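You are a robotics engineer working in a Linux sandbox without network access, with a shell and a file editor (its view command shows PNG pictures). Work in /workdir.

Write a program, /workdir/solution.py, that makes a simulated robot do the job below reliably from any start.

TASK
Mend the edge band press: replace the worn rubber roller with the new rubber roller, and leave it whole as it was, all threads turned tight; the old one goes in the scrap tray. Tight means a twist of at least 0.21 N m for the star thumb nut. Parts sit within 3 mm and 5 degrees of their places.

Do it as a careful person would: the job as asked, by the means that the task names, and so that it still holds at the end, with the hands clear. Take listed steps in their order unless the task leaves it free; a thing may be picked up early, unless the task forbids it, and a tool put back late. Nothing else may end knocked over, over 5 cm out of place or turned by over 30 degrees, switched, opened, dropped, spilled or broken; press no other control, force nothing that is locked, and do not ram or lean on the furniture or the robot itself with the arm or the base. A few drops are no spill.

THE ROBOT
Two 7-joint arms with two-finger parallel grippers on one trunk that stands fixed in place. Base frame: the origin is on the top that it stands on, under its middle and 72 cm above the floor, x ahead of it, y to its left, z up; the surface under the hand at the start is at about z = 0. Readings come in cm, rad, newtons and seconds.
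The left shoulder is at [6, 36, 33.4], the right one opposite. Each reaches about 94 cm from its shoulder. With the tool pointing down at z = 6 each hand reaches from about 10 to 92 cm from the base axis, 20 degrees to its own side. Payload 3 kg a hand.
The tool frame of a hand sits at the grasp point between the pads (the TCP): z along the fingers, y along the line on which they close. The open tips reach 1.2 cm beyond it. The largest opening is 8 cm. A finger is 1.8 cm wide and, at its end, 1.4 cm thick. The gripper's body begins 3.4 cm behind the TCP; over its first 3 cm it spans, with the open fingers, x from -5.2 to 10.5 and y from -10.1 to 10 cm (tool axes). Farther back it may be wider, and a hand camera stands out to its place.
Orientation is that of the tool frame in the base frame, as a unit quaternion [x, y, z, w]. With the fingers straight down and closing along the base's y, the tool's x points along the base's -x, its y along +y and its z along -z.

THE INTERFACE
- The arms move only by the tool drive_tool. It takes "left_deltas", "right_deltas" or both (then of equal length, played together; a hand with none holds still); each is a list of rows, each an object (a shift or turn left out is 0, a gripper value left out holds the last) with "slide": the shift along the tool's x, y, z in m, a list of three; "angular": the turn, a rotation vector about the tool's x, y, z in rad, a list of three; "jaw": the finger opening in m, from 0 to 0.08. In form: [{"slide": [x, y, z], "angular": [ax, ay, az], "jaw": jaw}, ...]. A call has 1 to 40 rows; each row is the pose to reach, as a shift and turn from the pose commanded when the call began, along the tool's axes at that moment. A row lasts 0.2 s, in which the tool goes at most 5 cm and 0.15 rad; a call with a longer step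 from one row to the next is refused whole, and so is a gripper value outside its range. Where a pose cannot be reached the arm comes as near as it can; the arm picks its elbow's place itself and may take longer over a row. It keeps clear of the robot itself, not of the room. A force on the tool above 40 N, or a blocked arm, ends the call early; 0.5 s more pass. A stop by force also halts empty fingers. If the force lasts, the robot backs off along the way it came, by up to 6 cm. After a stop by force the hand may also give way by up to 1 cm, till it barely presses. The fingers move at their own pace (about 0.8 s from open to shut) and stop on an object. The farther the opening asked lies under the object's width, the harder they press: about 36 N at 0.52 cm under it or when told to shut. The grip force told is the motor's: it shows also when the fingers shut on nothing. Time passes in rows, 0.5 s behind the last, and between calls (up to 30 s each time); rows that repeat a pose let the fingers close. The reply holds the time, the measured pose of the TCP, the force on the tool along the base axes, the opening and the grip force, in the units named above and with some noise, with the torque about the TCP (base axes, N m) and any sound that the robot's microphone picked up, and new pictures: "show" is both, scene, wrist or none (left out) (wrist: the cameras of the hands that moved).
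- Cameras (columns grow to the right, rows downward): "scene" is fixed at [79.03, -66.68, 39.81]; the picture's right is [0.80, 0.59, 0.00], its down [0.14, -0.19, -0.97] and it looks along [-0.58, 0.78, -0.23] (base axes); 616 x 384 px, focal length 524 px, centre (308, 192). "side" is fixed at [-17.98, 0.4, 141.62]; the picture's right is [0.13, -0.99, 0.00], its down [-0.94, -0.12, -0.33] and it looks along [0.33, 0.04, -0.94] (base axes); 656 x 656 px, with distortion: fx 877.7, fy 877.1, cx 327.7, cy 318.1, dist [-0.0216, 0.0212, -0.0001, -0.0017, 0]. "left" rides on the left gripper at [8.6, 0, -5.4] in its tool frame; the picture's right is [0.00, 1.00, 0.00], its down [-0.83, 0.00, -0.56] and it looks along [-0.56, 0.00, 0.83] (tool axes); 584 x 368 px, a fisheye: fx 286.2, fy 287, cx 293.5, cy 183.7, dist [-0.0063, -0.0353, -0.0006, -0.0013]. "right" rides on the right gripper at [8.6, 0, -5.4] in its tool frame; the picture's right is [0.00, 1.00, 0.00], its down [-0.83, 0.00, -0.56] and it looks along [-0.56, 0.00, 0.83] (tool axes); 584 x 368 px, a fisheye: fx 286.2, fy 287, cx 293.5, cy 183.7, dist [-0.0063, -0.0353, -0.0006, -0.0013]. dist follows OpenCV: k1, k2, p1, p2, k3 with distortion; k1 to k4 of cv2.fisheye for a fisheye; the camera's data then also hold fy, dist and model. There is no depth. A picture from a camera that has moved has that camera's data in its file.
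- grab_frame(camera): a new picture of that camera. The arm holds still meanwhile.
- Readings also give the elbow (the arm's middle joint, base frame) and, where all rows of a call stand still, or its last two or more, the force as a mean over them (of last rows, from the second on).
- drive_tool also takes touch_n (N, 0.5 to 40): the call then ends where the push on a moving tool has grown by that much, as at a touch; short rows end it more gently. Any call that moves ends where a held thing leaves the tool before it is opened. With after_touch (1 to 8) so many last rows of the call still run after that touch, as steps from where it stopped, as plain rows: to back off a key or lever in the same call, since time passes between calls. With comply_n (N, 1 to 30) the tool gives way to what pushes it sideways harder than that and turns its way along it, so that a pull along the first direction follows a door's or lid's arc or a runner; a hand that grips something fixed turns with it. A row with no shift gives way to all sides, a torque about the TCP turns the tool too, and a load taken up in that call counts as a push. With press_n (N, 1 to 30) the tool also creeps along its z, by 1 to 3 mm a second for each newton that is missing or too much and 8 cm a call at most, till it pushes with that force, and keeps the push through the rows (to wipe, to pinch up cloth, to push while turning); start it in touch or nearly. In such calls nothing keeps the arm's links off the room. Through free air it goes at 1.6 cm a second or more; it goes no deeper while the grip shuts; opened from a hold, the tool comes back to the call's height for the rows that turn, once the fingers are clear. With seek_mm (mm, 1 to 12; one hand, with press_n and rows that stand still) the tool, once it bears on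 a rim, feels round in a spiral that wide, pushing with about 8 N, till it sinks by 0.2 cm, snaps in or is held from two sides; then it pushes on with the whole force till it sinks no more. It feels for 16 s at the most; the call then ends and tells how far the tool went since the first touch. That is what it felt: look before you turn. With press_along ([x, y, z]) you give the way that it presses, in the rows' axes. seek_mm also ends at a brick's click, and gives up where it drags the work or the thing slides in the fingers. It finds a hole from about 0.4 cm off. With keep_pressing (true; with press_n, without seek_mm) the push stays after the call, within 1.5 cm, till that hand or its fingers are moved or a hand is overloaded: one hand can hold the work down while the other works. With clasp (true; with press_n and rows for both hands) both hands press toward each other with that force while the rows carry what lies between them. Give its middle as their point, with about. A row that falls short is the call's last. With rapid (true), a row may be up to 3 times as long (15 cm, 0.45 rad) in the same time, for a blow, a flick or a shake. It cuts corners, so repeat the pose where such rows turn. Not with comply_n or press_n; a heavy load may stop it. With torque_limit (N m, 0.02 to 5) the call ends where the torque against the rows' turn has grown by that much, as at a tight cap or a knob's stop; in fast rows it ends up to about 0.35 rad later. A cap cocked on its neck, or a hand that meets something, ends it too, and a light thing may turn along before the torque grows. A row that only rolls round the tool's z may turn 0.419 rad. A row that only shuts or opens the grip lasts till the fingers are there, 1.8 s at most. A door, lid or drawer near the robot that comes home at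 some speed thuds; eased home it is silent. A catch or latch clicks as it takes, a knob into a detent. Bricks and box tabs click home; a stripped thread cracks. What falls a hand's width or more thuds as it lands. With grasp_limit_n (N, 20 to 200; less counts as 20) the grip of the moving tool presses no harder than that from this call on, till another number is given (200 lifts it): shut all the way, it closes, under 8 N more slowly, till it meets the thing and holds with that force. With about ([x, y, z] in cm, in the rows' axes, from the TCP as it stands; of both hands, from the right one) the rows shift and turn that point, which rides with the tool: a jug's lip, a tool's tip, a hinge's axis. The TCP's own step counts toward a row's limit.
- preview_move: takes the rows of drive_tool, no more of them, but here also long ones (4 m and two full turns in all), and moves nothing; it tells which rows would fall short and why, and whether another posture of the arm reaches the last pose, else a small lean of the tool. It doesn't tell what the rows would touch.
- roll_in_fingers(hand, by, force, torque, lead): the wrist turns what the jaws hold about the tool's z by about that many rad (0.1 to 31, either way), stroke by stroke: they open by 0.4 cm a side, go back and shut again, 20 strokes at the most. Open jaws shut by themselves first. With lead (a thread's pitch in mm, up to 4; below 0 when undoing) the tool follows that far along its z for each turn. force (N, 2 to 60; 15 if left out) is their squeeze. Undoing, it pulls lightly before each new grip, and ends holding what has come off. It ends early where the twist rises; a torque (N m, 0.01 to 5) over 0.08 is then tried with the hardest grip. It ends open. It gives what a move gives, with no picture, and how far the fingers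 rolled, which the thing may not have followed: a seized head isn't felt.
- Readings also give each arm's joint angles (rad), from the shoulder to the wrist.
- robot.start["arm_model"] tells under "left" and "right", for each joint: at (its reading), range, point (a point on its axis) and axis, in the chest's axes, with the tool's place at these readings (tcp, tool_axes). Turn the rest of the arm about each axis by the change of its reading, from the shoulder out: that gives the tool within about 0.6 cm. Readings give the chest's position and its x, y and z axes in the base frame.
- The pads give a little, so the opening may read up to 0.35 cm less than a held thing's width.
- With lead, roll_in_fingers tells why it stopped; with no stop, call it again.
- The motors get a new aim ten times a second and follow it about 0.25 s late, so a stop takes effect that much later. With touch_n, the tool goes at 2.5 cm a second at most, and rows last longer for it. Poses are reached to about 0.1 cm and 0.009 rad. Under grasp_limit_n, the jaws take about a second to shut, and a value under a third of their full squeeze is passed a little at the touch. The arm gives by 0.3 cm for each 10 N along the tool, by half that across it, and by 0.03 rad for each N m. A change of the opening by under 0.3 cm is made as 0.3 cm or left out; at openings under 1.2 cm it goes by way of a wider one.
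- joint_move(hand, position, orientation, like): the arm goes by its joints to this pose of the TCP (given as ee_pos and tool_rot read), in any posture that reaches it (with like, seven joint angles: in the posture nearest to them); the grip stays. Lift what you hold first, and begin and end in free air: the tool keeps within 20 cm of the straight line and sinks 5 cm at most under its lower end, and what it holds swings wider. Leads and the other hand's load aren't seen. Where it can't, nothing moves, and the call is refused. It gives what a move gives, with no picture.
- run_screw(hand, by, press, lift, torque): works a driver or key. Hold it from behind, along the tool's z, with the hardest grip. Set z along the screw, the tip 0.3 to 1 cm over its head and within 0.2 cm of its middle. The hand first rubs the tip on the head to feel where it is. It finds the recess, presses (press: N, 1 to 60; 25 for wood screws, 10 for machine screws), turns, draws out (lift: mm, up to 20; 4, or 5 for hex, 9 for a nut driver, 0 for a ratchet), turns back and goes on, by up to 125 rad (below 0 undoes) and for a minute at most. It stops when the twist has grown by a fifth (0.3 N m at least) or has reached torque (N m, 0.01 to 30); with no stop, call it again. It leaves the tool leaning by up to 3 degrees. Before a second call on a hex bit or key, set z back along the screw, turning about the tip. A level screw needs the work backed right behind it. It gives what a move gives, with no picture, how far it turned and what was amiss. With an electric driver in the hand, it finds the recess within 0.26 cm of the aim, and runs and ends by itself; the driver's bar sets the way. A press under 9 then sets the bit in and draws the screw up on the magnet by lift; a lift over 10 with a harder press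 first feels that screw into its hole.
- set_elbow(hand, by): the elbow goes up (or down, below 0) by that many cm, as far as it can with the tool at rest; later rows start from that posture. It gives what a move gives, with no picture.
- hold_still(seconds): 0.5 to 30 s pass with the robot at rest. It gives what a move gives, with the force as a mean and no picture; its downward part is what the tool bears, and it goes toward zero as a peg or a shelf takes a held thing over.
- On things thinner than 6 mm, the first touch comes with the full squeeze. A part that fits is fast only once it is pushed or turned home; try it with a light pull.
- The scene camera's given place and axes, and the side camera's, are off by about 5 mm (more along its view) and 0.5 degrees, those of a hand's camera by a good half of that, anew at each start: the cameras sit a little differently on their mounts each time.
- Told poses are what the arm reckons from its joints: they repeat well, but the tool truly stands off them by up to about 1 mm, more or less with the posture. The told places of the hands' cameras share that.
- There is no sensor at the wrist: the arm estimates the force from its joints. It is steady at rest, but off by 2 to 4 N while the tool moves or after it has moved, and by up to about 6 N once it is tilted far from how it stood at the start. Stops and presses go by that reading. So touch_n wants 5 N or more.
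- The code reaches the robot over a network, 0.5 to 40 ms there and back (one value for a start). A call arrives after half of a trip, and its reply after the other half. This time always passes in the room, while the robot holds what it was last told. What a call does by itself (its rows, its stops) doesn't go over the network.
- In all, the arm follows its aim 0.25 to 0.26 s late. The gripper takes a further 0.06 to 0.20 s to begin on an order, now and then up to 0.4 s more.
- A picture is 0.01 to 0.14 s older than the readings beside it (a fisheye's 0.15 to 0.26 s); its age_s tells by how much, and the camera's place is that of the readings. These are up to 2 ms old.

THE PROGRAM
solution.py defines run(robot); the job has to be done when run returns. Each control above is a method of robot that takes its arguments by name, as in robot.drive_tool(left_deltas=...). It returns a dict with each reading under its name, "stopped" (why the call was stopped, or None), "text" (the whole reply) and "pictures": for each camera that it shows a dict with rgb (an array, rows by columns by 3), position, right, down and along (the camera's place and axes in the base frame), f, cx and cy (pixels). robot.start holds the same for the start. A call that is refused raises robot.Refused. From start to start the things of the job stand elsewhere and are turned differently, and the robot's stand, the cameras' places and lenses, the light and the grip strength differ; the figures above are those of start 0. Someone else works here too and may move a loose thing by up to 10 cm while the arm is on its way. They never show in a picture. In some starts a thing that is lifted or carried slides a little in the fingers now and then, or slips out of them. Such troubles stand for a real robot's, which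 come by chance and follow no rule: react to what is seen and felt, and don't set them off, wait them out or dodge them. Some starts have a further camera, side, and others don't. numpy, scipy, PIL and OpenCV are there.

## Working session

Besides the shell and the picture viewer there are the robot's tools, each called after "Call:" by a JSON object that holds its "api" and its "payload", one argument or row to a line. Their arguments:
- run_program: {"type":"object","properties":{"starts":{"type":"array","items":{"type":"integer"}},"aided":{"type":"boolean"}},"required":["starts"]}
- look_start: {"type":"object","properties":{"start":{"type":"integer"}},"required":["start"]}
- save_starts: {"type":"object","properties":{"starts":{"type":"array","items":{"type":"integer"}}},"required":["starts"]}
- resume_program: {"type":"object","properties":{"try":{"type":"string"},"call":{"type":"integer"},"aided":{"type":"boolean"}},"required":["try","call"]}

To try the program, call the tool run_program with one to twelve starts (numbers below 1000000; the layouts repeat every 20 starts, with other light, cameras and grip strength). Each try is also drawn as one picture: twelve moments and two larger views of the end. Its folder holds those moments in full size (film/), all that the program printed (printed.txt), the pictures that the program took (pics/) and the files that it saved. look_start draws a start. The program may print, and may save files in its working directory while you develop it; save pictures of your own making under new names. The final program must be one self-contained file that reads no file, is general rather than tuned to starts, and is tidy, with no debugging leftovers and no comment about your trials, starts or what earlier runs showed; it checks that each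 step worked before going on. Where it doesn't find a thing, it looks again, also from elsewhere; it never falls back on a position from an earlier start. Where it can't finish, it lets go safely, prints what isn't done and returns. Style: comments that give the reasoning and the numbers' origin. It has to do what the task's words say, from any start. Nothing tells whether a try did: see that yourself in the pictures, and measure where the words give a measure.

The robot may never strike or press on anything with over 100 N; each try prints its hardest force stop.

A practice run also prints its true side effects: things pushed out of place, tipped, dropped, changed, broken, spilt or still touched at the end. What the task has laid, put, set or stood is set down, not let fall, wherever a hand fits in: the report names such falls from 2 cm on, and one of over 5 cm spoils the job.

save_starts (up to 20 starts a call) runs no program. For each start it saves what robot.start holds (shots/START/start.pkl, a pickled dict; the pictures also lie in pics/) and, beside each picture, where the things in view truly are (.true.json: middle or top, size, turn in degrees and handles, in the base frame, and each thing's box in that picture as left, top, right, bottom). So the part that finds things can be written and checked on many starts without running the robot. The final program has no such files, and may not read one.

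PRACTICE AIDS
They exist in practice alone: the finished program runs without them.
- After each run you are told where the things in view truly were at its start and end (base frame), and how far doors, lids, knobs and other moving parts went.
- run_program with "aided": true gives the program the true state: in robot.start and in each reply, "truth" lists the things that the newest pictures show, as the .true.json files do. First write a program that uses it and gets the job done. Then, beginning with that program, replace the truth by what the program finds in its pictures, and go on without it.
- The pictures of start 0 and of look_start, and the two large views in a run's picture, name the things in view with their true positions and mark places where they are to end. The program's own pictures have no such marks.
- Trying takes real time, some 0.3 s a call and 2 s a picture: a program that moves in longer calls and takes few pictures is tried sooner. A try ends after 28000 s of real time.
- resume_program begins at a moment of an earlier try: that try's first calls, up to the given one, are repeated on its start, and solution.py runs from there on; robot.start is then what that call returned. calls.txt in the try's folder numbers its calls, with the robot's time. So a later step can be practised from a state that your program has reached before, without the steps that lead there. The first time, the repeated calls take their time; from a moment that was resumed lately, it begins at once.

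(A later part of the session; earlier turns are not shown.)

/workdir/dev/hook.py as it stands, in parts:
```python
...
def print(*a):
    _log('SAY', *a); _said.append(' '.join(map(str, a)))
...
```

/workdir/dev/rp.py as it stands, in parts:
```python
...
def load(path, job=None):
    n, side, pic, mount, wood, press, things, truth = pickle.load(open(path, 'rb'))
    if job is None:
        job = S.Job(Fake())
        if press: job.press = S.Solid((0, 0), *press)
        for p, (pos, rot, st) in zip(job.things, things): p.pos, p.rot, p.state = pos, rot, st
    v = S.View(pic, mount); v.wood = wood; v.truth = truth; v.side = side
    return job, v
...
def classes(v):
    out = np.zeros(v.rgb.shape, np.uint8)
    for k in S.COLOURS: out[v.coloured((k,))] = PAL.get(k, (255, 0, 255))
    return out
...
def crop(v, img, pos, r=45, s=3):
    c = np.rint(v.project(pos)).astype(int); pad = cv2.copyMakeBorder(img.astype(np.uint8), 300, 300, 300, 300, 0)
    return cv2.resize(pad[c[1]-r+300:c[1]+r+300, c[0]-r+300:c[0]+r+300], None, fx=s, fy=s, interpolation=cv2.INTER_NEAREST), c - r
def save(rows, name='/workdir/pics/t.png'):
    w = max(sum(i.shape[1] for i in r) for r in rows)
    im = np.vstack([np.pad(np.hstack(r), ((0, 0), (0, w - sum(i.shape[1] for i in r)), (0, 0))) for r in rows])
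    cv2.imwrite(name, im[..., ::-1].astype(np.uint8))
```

```bash
cd /workdir && cat src/b_vision.py; cat dev/build.sh dev/exp_drop.py dev/ed.py
```

```text
# ------------------------------------------------------------------ vision

# Colours as log(R/G), log(B/G) and log(G), each less the wood's, so that the light and
# the camera's colour cast drop out.  Brightness counts little, since shadows change it.
COLOURS = {'wood': [(0, 0, 0), (0.04, -0.04, -0.7)],
           'red': [(0.6, 0.22, -0.4), (1.0, 0.15, -0.9)],
           'orange': [(0.66, -0.55, -0.5)],
           'yellow': [(0.1, -1.25, 0), (0.16, -0.8, -0.6), (-0.1, -0.4, 0.6), (-0.24, 0, 0.7)],
           'green': [(-0.75, 0.05, -0.6)],
           'blue': [(-0.5, 0.7, -0.6)],
           'brown': [(0.3, 0.05, -1.3)],
           'steel': [(-0.14, 0.24, -0.1), (-0.2, 0.32, 0.6)],
           'black': [(-0.1, 0.22, -1.2), (-0.1, 0.22, -2.0), (0.04, -0.02, -1.8)]}
COLOUR_WEIGHTS = np.array([1, 1, 0.3], np.float32)
FINGER_ROW = 248  # the fingers show below this row of a hand camera's picture


class View:
    """A picture of a hand camera, with the correction of that camera's mount."""

    def __init__(self, picture, mount):
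        self.picture = picture
        self.rgb = picture['rgb'].astype(np.float32)
        logs = np.log(cv2.GaussianBlur(self.rgb, (0, 0), 0.7) + 4)
        red, green, blue = cv2.split(logs)
        self.tint = cv2.merge([red - green, blue - green, green])
        self.wood = None  # the wood's tint in this picture
        self.yaw = None   # of the hand
        self.correct(mount)

    def correct(self, mount):
        """mount: the camera's shift (cm) and turn (rad) in its own axes."""
        told = np.array([self.picture[axis] for axis in ('right', 'down', 'along')])
        self.eye = self.picture['position'] + mount[:3] @ told
        self.axes = spin(mount[3:]) @ told

    def bend(self, angle):
        """The fisheye's image radius, in focal lengths, at an angle off its axis."""
        return angle * np.polyval([*self.picture['dist'][::-1], 1], angle ** 2)

    def project(self, points):
        seen = (np.asarray(points) - self.eye) @ self.axes.T
        radius = np.linalg.norm(seen[..., :2], axis=-1, keepdims=True) + 1e-9
        flat = seen[..., :2] / radius * self.bend(np.arctan2(radius, seen[..., 2:]))
        lens = self.picture
        return flat * (lens['f'], lens['fy']) + (lens['cx'], lens['cy'])

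    def rays(self, pixels):
        lens = self.picture
        flat = (np.asarray(pixels) - (lens['cx'], lens['cy'])) / (lens['f'], lens['fy'])
        radius = np.linalg.norm(flat, axis=-1, keepdims=True) + 1e-9
        angles = np.linspace(0, 1.4, 200)
        angle = np.interp(radius, self.bend(angles), angles)
        return np.concatenate([flat / radius * np.sin(angle), np.cos(angle)], -1) @ self.axes

    def on_plane(self, pixels, z):
        rays = self.rays(pixels)
        return self.eye + rays * (self.eye[2] - z) / np.maximum(-rays[..., 2:], 1e-3)

    def inside(self, pixels):
        """Which pixels lie above the fingers and within the fisheye's circle."""
        off_axis = np.hypot(pixels[..., 0] - self.picture['cx'], pixels[..., 1] - self.picture['cy'])
        return (pixels[..., 1] > 2) & (pixels[..., 1] < FINGER_ROW) & (off_axis < 280)

    def pixels(self):
        return np.dstack(np.mgrid[:self.rgb.shape[0], :self.rgb.shape[1]][::-1])

    def coloured(self, colours):
        """The mask of the pixels that are nearer to these colours than to any other."""
        nearest = {True: np.inf, False: np.inf}
        for name, shades in COLOURS.items():
            for shade in shades:
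                away = (((self.tint - np.float32(self.wood + shade)) * COLOUR_WEIGHTS) ** 2).sum(-1)
                nearest[name in colours] = np.minimum(nearest[name in colours], away)
        return nearest[True] < nearest[False]

    def cover(self, rings):
        """The mask of the pixels within these closed rings of points."""
        mask = np.zeros(self.rgb.shape[:2], np.uint8)
        for ring in rings:
            cv2.fillPoly(mask, [np.rint(self.project(ring) * 16).astype(np.int32)], 1, shift=4)
        return mask > 0

    def shows(self, solid):
        """The share of a solid's silhouette that has the solid's colours."""
        drawn = self.cover([solid.shown().outline(self.eye)]) & self.inside(self.pixels())
        return self.coloured(solid.colours)[drawn].mean() if drawn.any() else 0.0

    def edges(self, ring, reach):
        """Find a colour step within reach (pixels) across a ring, at each of its points.

        Returns where the steps lie, the ring's outward normals, and the colours on the
        inner and outer side.  A step lies where the two colours are mixed half and half.
        """
        pixels = self.project(ring)
        tangents = np.roll(pixels, -1, 0) - np.roll(pixels, 1, 0)
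        normals = tangents[:, ::-1] * (-1, 1) / np.linalg.norm(tangents, axis=1, keepdims=True)
        offsets = np.linspace(-reach, reach, 21)
        profile = sample(self.rgb, pixels[:, None] + normals[:, None] * offsets[:, None])
        inner, outer = profile[:, :3].mean(1), profile[:, -3:].mean(1)
        step = (inner - outer)[:, None]
        share = ((profile - outer[:, None]) * step).sum(-1) / ((step ** 2).sum(-1) + 1e-6)
        shift = (np.clip(share, 0, 1).sum(1) - 10.5) * reach / 10
        return pixels + normals * shift[:, None], normals, inner, outer


def sample(image, pixels):
    where = [pixels[..., 1], pixels[..., 0]]
    return np.stack([map_coordinates(plane, where, float, order=1, mode='nearest')
                     for plane in cv2.split(image)], -1)


class Blob:
    """A patch of a part's colours in a view.  Pixels in blind tell nothing about the part."""

    def __init__(self, view, patch, blind):
        self.view, self.blind = view, blind
        # The hull closes bores, stripes and the notches of the star.
        hull = cv2.convexHull(cv2.findNonZero(patch.astype(np.uint8)))
        self.mask = cv2.fillConvexPoly(np.zeros(blind.shape, np.uint8), hull, 1)
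        self.points = np.argwhere(self.mask)[:, ::-1]
        self.middle = self.points.mean(0)

    def rim_distance(self):
        """Each pixel's distance from the rim of the patch, below 0 within it."""
        outside, within = (cv2.distanceTransform(m, cv2.DIST_L2, cv2.DIST_MASK_PRECISE)
                           for m in (1 - self.mask, self.mask))
        return np.where(self.mask, 0.5 - within, outside - 0.5)

    def overlap(self, part):
        """Intersection over union of the patch and the part's silhouette."""
        drawn, seen = self.view.cover([part.shown().outline(self.view.eye)]), self.mask > 0
        either = ((drawn | seen) & ~self.blind).sum()
        return (drawn & seen & ~self.blind).sum() / max(either, 0.3 * drawn.sum(), 1)


def nudged(part, change):
    """The part shifted and turned by (x, y, turn about z[, z, turn about x, about y])."""
    x, y, yaw, z, roll, pitch = np.r_[change, np.zeros(6 - len(change))]
    return part.at(part.pos + (x, y, z), spin([roll, pitch, yaw]) @ part.rot)


def fit_outline(part, blobs, freedoms):
    """Move the part till its silhouette lies on the rims of the blobs."""
    distances = [blob.rim_distance() for blob in blobs]
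    for _ in range(4):
        rings = []
        for blob in blobs:
            ring = part.shown().outline(blob.view.eye)
            near_blind = cv2.dilate(blob.blind.astype(np.uint8), np.ones((5, 5)))
            rings.append(part.local(ring[sample(near_blind, blob.view.project(ring))[:, 0] == 0]))

        def misses(change):
            moved = nudged(part, change[1:])
            rims = [sample(distance, blob.view.project(moved.world(ring)))[:, 0] - change[0]
                    for blob, ring, distance in zip(blobs, rings, distances)]
            # change[0] swells the silhouette, as blur does; what is not seen stays as it is.
            return np.concatenate([*rims, 2 * change[:1], 0.5 * change[1:]])

        part = nudged(part, solve(misses, 1 + freedoms)[1:])
    return part


def solve(misses, unknowns):
    """Least squares from zero on, in which misses of over a pixel or so count less."""
    return least_squares(misses, np.zeros(unknowns), loss='soft_l1', f_scale=0.7, x_scale='jac',
                         max_nfev=25).x


def mark_edges(part, view, reach):
    """The edges of the part's dark marks: points in its own frame, their pixels and normals."""
    found = []
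    for mark in part.marks:
        ring = along_ring(mark, 0.3)
        pixels, normals, inner, outer = view.edges(part.world(ring), reach)
        good = view.inside(pixels) & (inner.sum(1) < 0.75 * outer.sum(1))
        found.append((ring[good], pixels[good], normals[good]))
    return [np.vstack(items) for items in zip(*found)]


def edge_misses(part, view, edges):
    points, pixels, normals = edges
    return ((view.project(part.world(points)) - pixels) * normals).sum(1)


def fit_marks(part, view, freedoms=3):
    """Refine the place of a level part by its marks, to a fraction of a pixel."""
    cores = np.vstack([0.9 * along_ring(mark, 0.3) + 0.1 * mark.mean(0) for mark in part.marks])
    steps = np.arange(-1.0, 1.01, 0.1)
    shifts = np.array([(x, y, 0) for x in steps for y in steps])
    light = sample(view.tint[..., 2], view.project(part.world(cores) + shifts[:, None]))
    part = part.at(part.pos + shifts[light.mean((1, 2)).argmin()])
    scale = view.picture['f'] / length(part.pos - view.eye)  # pixels to the cm
    for reach in (0.35, 0.25, 0.15, 0.15):
        edges = mark_edges(part, view, max(3, reach * scale))
        part = nudged(part, solve(
            lambda change: np.r_[edge_misses(nudged(part, change), view, edges), change], freedoms))
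    return part


def calibrate(guard, views):
    """Fit the camera's mount and the guard's place to its stripes, seen from several places.

    The told mount is off by some 3 mm, and the yoke has only 0.7 mm of play.  An error of
    the mount moves with the hand and the guard does not, which tells them apart.
    Returns the mount, the guard, and the median miss in pixels.
    """
    # Each view first finds the stripes by itself, wherever the wrong mount puts them.
    edges = [mark_edges(fit_marks(guard, view, 6), view, 3) for view in views]

    def misses(change):
        for view in views:
            view.correct(change[:6])
        moved = nudged(guard, change[6:])
        return np.concatenate([*(edge_misses(moved, *pair) for pair in zip(views, edges)), change])

    best = solve(misses, 9)
    return best[:6], nudged(guard, best[6:]), float(np.median(np.abs(misses(best))))


def plate_colours(press, view, blur):
    """The colours on and round the FEED plate, which shows whatever is taken off the press."""
    x, y = np.meshgrid(np.arange(-7, -2.5, 0.15), np.arange(-13.5, 13.6, 0.15))
    grid = np.c_[x.ravel(), y.ravel(), np.full(x.size, BASE)]
    hues = cv2.GaussianBlur(view.tint[..., :2], (0, 0), blur)
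    return lambda change: 10 * sample(hues, view.project(nudged(press, change).world(grid))).ravel()


def follow_press(press, view, first_press, first_view):
    """Where the press stands now, given a view of it from where it stood at first."""
    for blur in (5, 1):
        first = plate_colours(first_press, first_view, blur)([])
        now = plate_colours(press, view, blur)
        press = nudged(press, solve(lambda change: now(change) - first, 3))
    return press


def crossing(blobs):
    """Where the sight lines to two blobs pass each other, and how far apart they are there."""
    eyes = [blob.view.eye for blob in blobs]
    rays = [blob.view.rays(blob.middle) for blob in blobs]
    ranges = np.linalg.lstsq(np.c_[rays[0], -rays[1]], eyes[1] - eyes[0], rcond=None)[0]
    a, b = (eye + ray * far for eye, ray, far in zip(eyes, rays, ranges))
    return (a + b) / 2, length(a - b)


def rough_pose(part, blob, z):
    """The part put level on a blob, its middle at height z and its longer side along the blob's."""
    points = blob.view.on_plane(blob.points[::3], z)
    if part.round:
        return part.at(points.mean(0), np.eye(3))
    x, y = np.linalg.eigh(np.cov(points[:, :2].T))[1][:, -1]
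    # Of the two ways round take the one nearer to how it lay before.
    before = heading(part.rot)
    yaw = before + wrap(2 * (np.degrees(np.arctan2(-x, y)) - before)) / 2
    return part.at(points.mean(0), turn('z', yaw))


#!/bin/sh
# build.sh [dev [extra.py]]
cd /workdir; cat src/*.py > solution.py
[ "$1" = dev ] && cat dev/hook.py $2 >> solution.py
python -c "import runpy,os; os.chdir('/tmp'); runpy.run_path('/workdir/solution.py')" && wc -l solution.py

# practice: let the load fall at a random moment of some carries
_follow = Arm.follow
def _extra(px, J):
    global _rng
    _rng = np.random.default_rng(int(abs(px.start['right_ee_pos'][0] * 100 + px.start['left_ee_pos'][1] * 1000)) + SEED)
_count = {}
def follow(self, poses, step):
    if self.load and len(poses) > 3 and self.part.name in DROP and _count.get(id(self.part), 0) < MOST and _rng.random() < CHANCE:
        _count[id(self.part)] = _count.get(id(self.part), 0) + 1
        poses = self.thinned(poses, step, 0.13)[:38]
        k = _rng.integers(1, len(poses) + 1)
        rows = self.rows(poses[:k + 2]); rows[max(0, min(k, len(rows)) - 1)]['jaw'] = (self.load.width + 0.6) / 100
        self.call('drive_tool', **{f'{self.side}_deltas': rows + rows[-1:]})
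        part, self.load = self.carried(), None
        self.opening = part.width + 0.6
        _log('DROP', part.name, np.round(part.pos, 1))
        raise Slip(self, part)
    return _follow(self, poses, step)
Arm.follow = follow
DROP, MOST, CHANCE, SEED = ('star nut', 'finger guard', 'spacer sleeve', 'yoke', 'brass collar', 'worn roller', 'new roller'), 1, 0.45, 0
def sub(f,a,b):
    s=open(f).read(); assert s.count(a)==1,(f,a,s.count(a)); open(f,'w').write(s.replace(a,b))
def cut(f,a,b,new):
    s=open(f).read(); assert s.count(a)==1,(f,a,s.count(a)); i=s.index(a); j=s.index(b,i) if b else len(s); open(f,'w').write(s[:i]+new+s[j:])
G,V,A,W,J,H=['/workdir/'+x for x in ('src/a_geometry.py','src/b_vision.py','src/c_arm.py','src/d_workplace.py','src/e_job.py','dev/hook.py')]
```

```bash
cd /workdir && cat dev/hook.py dev/rp.py dev/fk.py; ls runs | tail -30; nproc
```

```text
# ===================== development hook (not part of the final program)
import pickle as _pk, time as _time, traceback as _tb, builtins as _bi
_LOG = open('log.txt', 'w')
def _log(*a): _bi.print(*a, file=_LOG, flush=True)
_said = []
def print(*a):
    _log('SAY', *a); _said.append(' '.join(map(str, a)))
_NAMES = {'star nut': 'star thumb nut', 'yoke': 'roller yoke', 'worn roller': 'worn rubber roller', 'new roller': 'new rubber roller'}
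class _Proxy:
    def __init__(s, r): s.r, s.start, s.Refused, s.n, s.truth, s.t = r, r.start, r.Refused, 0, None, 0
    def __getattr__(s, name):
        def f(**k):
            s.n += 1
            try: r = getattr(s.r, name)(**k)
            except s.r.Refused as e:
                _log(s.n, name, 'REFUSED', e); raise
            s.text = r['text']
            h = k.get('hand') or ('left' if 'left_deltas' in k else 'right')
            if name == 'grab_frame':
                s.truth = r.get('truth'); _log(s.n, 'pic', k['camera'])
            elif name == 'hold_still': pass
            elif name == 'preview_move':
                if 'short' in r['text']: _log(s.n, 'preview', r['text'].split('(', 1)[1][:110])
            else:
                s.t = r['time']; R = Rotation.from_quat(r[h + '_tool_rot']).as_matrix()
                rows = k.get(h + '_deltas', [])
                _log(s.n, 't%.0f' % s.t, name[:5], h[0], len(rows), 'T' if 'touch_n' in k else '', r[h + '_ee_pos'], 'yaw %.2f z(%.3f %.3f)' % (heading(R), R[0, 2], R[1, 2]),
                     'F', r[h + '_force'], 'gap', r[h + '_finger_gap'], 'q', r[h + '_joint angles'][::6], 'el', [round(x) for x in r[h + '_elbow']], (r['stopped'] or '')[-150:-45].split('hand): ')[-1][:60] if name == 'drive_tool' else (r['stopped'], r.get('fingers rolled')), r.get('heard') or '')
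            return r
        return f
def _true(px, part, near=None):
    c = [t for t in px.truth or [] if t['name'] == _NAMES.get(part.name, part.name) and 'centre' in t]
    return min(c, key=lambda t: length(np.array(t['centre']) - (part.pos if near is None else near)), default=None)
def _wrap(cls, name, after):
    old = getattr(cls, name)
    def new(self, *a, **k):
        r = old(self, *a, **k); after(self, r, *a); return r
    setattr(cls, name, new)
_run = run
def run(robot):
    px = _Proxy(robot); J = []
    def keep(job, view, arm, *a):
        if view is None: return _log('NOVIEW', np.round(a[0], 1), round(heading(a[1])))
        _pk.dump((px.n, arm.side, view.picture, arm.mount, view.wood, None if job.press is None else (job.press.pos, job.press.rot),
                  [(p.pos, p.rot, p.state) for p in job.things], px.truth), open('v%04d.pkl' % px.n, 'wb'))
    _wrap(Workplace, 'view_from', keep)
    def ex(job, r, part):
        t = _true(px, part)
        _log('EXAM', part.name, r, part.state, np.round(part.pos, 2), 'lean %.0f yaw %.2f' % (part.lean(), heading(part.rot)), t and ('TRUE', t['centre'], t['tilt'], t['yaw'], 'err', np.round(part.pos - t['centre'], 2)))
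    _wrap(Workplace, 'examine', ex)
    _wrap(Workplace, 'set_press', lambda job, r, p: _log('PRESS', np.round(p.pos[:2], 3), round(heading(p.rot), 3), np.round(job.right.mount[:3], 2), np.round(np.degrees(job.right.mount[3:]), 2)))
    _wrap(Workplace, 'best_pose', lambda job, r, *a: _log('BEST', round(r[0], 2), r[2]))
    old = Job.persist; oldr = Job.recover
    def recover(job, m):
        if 'short' in str(m) or 'stopped' in str(m): _log('TEXT', px.text[:900].replace('\n', ' | '))
        return oldr(job, m)
    Job.recover = recover
    def persist(job, step, *a):
        _log('STEP', px.n, 't%.0f' % px.t, step.__name__, *[p.name for p in a]); J[:] = [job]
        return old(job, step, *a)
    Job.persist = persist
    def inhand(job, tag):
        for arm in (job.right, job.left):
            if arm.load and 'truth' in robot.start:
                px.grab_frame(camera=arm.side); c = arm.carried(); t = _true(px, arm.part, c.pos)
                if t: _log('INHAND', tag, arm.part.name, np.round((np.array(t['centre']) - c.pos) @ arm.rot, 2), 'tilt', t['tilt'])
    _wrap(Job, 'lower_onto_pegs', lambda job, r, pos, *a: _log('LOWER', job.right.part.name, r, np.round(job.right.pos - pos, 2)))
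    _wrap(Workplace, 'feel_yoke', lambda job, r: _log('FEELYOKE', r, job.yoke.state, np.round(job.yoke.pos, 2), round(job.yoke.lean())))
    def before(name):
        old = getattr(Job, name)
        def new(job, *a, **k):
            if name == 'release': inhand(job, name)
            return old(job, *a, **k)
        setattr(Job, name, new)
    before('release')
    _wrap(Arm, 'seek', lambda arm, r: _log('SEEK', arm.pos))
    job_inhand[:] = [inhand]
    if '_extra' in globals(): _extra(px, J)
    try: _run(px)
    except Exception:
        _log(_tb.format_exc()); _bi.print(_tb.format_exc()[-700:])
    _bi.print(len(_said), 'messages; last:', _said[-1][:150] if _said else '')
job_inhand = []
"""Offline replay helpers: load saved views into a Job."""
import pickle, sys, glob, types, numpy as np, cv2
src = ''.join(open(f).read() for f in sorted(glob.glob('/workdir/src/*.py')))
S = types.ModuleType('S'); exec(compile(src, 'S', 'exec'), S.__dict__)
class Fake:
    start = pickle.load(open('/workdir/shots/0/start.pkl', 'rb'))
def load(path, job=None):
    n, side, pic, mount, wood, press, things, truth = pickle.load(open(path, 'rb'))
    if job is None:
        job = S.Job(Fake())
        if press: job.press = S.Solid((0, 0), *press)
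        for p, (pos, rot, st) in zip(job.things, things): p.pos, p.rot, p.state = pos, rot, st
    v = S.View(pic, mount); v.wood = wood; v.truth = truth; v.side = side
    return job, v
PAL = dict(wood=(200,170,120), red=(255,0,0), orange=(255,130,0), yellow=(255,255,0), green=(0,170,0), blue=(0,0,255), brown=(110,50,20), steel=(200,200,220), black=(0,0,0))
def classes(v):
    out = np.zeros(v.rgb.shape, np.uint8)
    for k in S.COLOURS: out[v.coloured((k,))] = PAL.get(k, (255, 0, 255))
    return out
def draw(v, img, part, col=(0,255,0), s=1, o=(0, 0)):
    px = (v.project(part.shown().outline(v.eye)) - o + 0.5) * s
    cv2.polylines(img, [np.rint(px).astype(np.int32)], True, col, 1)
def crop(v, img, pos, r=45, s=3):
    c = np.rint(v.project(pos)).astype(int); pad = cv2.copyMakeBorder(img.astype(np.uint8), 300, 300, 300, 300, 0)
    return cv2.resize(pad[c[1]-r+300:c[1]+r+300, c[0]-r+300:c[0]+r+300], None, fx=s, fy=s, interpolation=cv2.INTER_NEAREST), c - r
def save(rows, name='/workdir/pics/t.png'):
    w = max(sum(i.shape[1] for i in r) for r in rows)
    im = np.vstack([np.pad(np.hstack(r), ((0, 0), (0, w - sum(i.shape[1] for i in r)), (0, 0))) for r in rows])
    cv2.imwrite(name, im[..., ::-1].astype(np.uint8))
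import pickle,numpy as np
from scipy.spatial.transform import Rotation as Ro
from scipy.optimize import least_squares
st=pickle.load(open('/workdir/shots/0/start.pkl','rb'))
def fk(side,q):
    m=st['arm_model'][side]; R=np.eye(3); t=np.zeros(3); pts=[]
    for a,p,ax,qq in zip(m['at'],m['point'],m['axis'],q):
        p=np.array(p); r=Ro.from_rotvec(np.array(ax)/np.linalg.norm(ax)*(qq-a)).as_matrix()
        pts.append(R@p+t); t=R@(p-r@p)+t; R=R@r
    return R@m['tcp']+t+(0,0,33.38), R@np.array(m['tool_axes']).T, np.array(pts)+(0,0,33.38)
if __name__=='__main__':
  np.set_printoptions(precision=2,suppress=True)
  for side,s in (('right',1),('left',-1)):
    for pos in ((56,-36*s,54),(54,-36*s,52)):
      for q1 in (0.5,0.7):
        def f(x):
            p,R,_=fk(side,[q1,*x]); return np.r_[p-pos,50*Ro.from_matrix(np.diag([-1.,1,-1])@R).as_rotvec()]
        r=least_squares(f,[-0.2,-q1,1.7,0,1.6,0]); print(side,pos,q1,r.x,round(r.cost,4),fk(side,[q1,*r.x])[2][3])
014_start1
014_start13
014_start7
015_start1
016_start0
016_start1
016_start13
016_start17
017_start10
017_start11
017_start2
017_start23
017_start24
017_start25
017_start26
017_start29
017_start32
017_start39
017_start7
017_start8
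018_start26
019_start26
020_start20
020_start26
020_start27
020_start29
020_start34
020_start35
020_start36
020_start38
2
```

Call:
{"api": "look_start", "payload": {
  "start": 34
}}

```text
time: 0.0
left_ee_pos: [44.33, 41.29, 38.11]
left_tool_rot: [0.001, 1.0, -0.001, 0.001]
left_force: [0.0, 0.0, 0.0]
left_wrist_torque: [0.0, 0.0, 0.0]
left_finger_gap: 8.0
left_finger_force: 0.0
left_joint angles: [-0.152, -0.534, 0.012, 2.47, 0.009, 1.204, -0.147]
left_elbow: [-2.81, 34.5, 64.81]
right_ee_pos: [65.79, -3.67, 34.66]
right_tool_rot: [0.0, 1.0, 0.0, 0.0]
right_force: [0.0, 0.0, 0.0]
right_wrist_torque: [0.0, 0.0, 0.0]
right_finger_gap: 8.0
right_finger_force: 0.1
right_joint angles: [0.44, 0.407, 0.07, 1.473, -0.03, 1.264, 0.511]
right_elbow: [23.89, -26.89, 59.18]
chest position: [0.02, 0.01, 33.41]
chest axes: [[1.0, 0.0, 0.0], [0.0, 1.0, 0.0], [0.0, 0.0, 1.0]]
pictures: runs/021_start34/pics/000_scene.png, runs/021_start34/pics/000_right.png, runs/021_start34/pics/000_left.png, runs/021_start34/pics/000_side.png
```

View /workdir/runs/021_start34/pics/000_side.png

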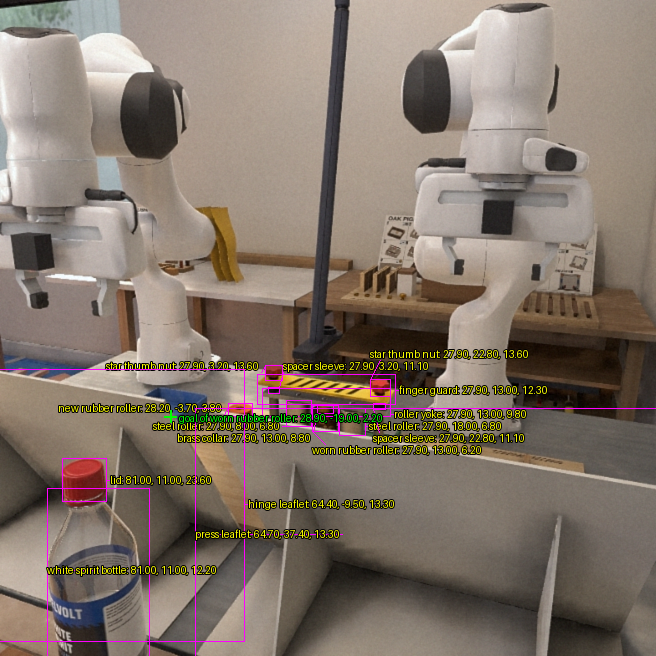

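```bash
cd /workdir && python - <<'E'
import json,glob,numpy as np
for s in range(20):
    T={}
    for f in glob.glob(f'shots/{s}/pics/*.true.json'):
        d=json.load(open(f))
        d=d if isinstance(d,list) else d.get('things',d)
        for t in d:
            T.setdefault(t['name'],t)
    g=T.get('finger guard'); n=T.get('new rubber roller'); tr=T.get('scrap tray')
    def c(t): return None if not t else np.round(t.get('centre',t.get('top')),1).tolist()
    print(s,c(g),g and g.get('yaw'),'new',c(n),n and n.get('tilt'),'tray',c(tr),tr and tr.get('yaw'))
E
```

```text
0 [22.9, 8.0, 12.3] -90.0 new [15.7, -11.3, 3.8] 0 tray None None
1 [22.9, 18.0, 12.3] -90.0 new [19.9, -1.0, 3.8] 0 tray None None
2 [27.9, 13.0, 12.3] -90.0 new [19.8, -5.6, 3.8] 0 tray None None
3 [22.9, 18.0, 12.3] -90.0 new [22.9, -3.7, 3.8] 0 tray None None
4 [27.9, 8.0, 12.3] -90.0 new [32.5, -12.5, 3.8] 0 tray None None
5 [27.9, 13.0, 12.3] -90.0 new [20.7, -8.2, 3.8] 0 tray [28.9, -19.0, 3.6] -90.0
6 [22.9, 18.0, 12.3] -90.0 new [15.1, 1.4, 3.8] 0 tray [27.2, -7.4, 3.6] 51.0
7 [27.9, 3.0, 12.3] -90.0 new [15.2, -18.4, 2.2] 90 tray [29.9, -21.3, 3.6] 6.0
8 [27.9, 13.0, 12.3] -90.0 new [26.1, -8.3, 3.8] 0 tray None None
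9 [22.9, 18.0, 12.3] -90.0 new [27.5, -2.9, 3.8] 0 tray None None
10 [27.9, 13.0, 12.3] -90.0 new [22.8, -9.0, 3.8] 0 tray [28.9, -19.0, 3.6] -90.0
11 [27.9, 13.0, 12.3] -90.0 new [29.9, -4.7, 3.8] 0 tray None None
12 [27.9, 13.0, 12.3] -90.0 new [33.3, -4.7, 3.8] 0 tray None None
13 [27.9, 23.0, 12.3] -90.0 new [37.1, 18.8, 3.8] 0 tray [28.9, -9.0, 3.6] -90.0
14 [27.9, 13.0, 12.3] -90.0 new [28.2, -3.7, 3.8] 0 tray None None
15 [27.9, 13.0, 12.3] -90.0 new [36.3, -3.7, 3.8] 0 tray None None
16 [27.9, 13.0, 12.3] -90.0 new [30.6, -5.4, 3.8] 0 tray None None
17 [27.9, 3.0, 12.3] -90.0 new [34.1, -18.3, 3.8] 0 tray None None
18 [27.9, 13.0, 12.3] -90.0 new [27.8, -3.2, 3.8] 0 tray None None
19 [27.9, 13.0, 12.3] -90.0 new [15.9, -12.2, 2.1] 90 tray None None
```

```bash
cd /workdir && cat > /tmp/a.py <<'E'
import sys; sys.path.insert(0,'/workdir/dev')
from rp import *
rows=[[],[]]
for n in (108,112,142,146):
    job,v=load(f'/workdir/runs/020_start35/v{n:04d}.pkl')
    for t in v.truth:
        if t['name']=='star thumb nut' and 'centre' in t and t['centre'][2]<5:
            print(n,t['centre'],t['tilt'])
            if t['tilt']>90:
                for r,img in zip(rows,(v.rgb,classes(v))): r.append(crop(v,img,np.array(t['centre']),50,2)[0])
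r3=[]
for n in (205,209):
    job,v=load(f'/workdir/runs/020_start35/v{n:04d}.pkl')
    r3.append(v.rgb[:260].astype(np.uint8))
save(rows+[r3])
E
python /tmp/a.py
```

```text
108 [42.1, -9.2, 2.9] 180
112 [42.1, -9.2, 2.9] 180
142 [40.9, -1.9, 2.9] 0
142 [42.1, -9.2, 2.9] 180
146 [40.9, -1.9, 2.9] 0
146 [42.1, -9.2, 2.9] 180
```

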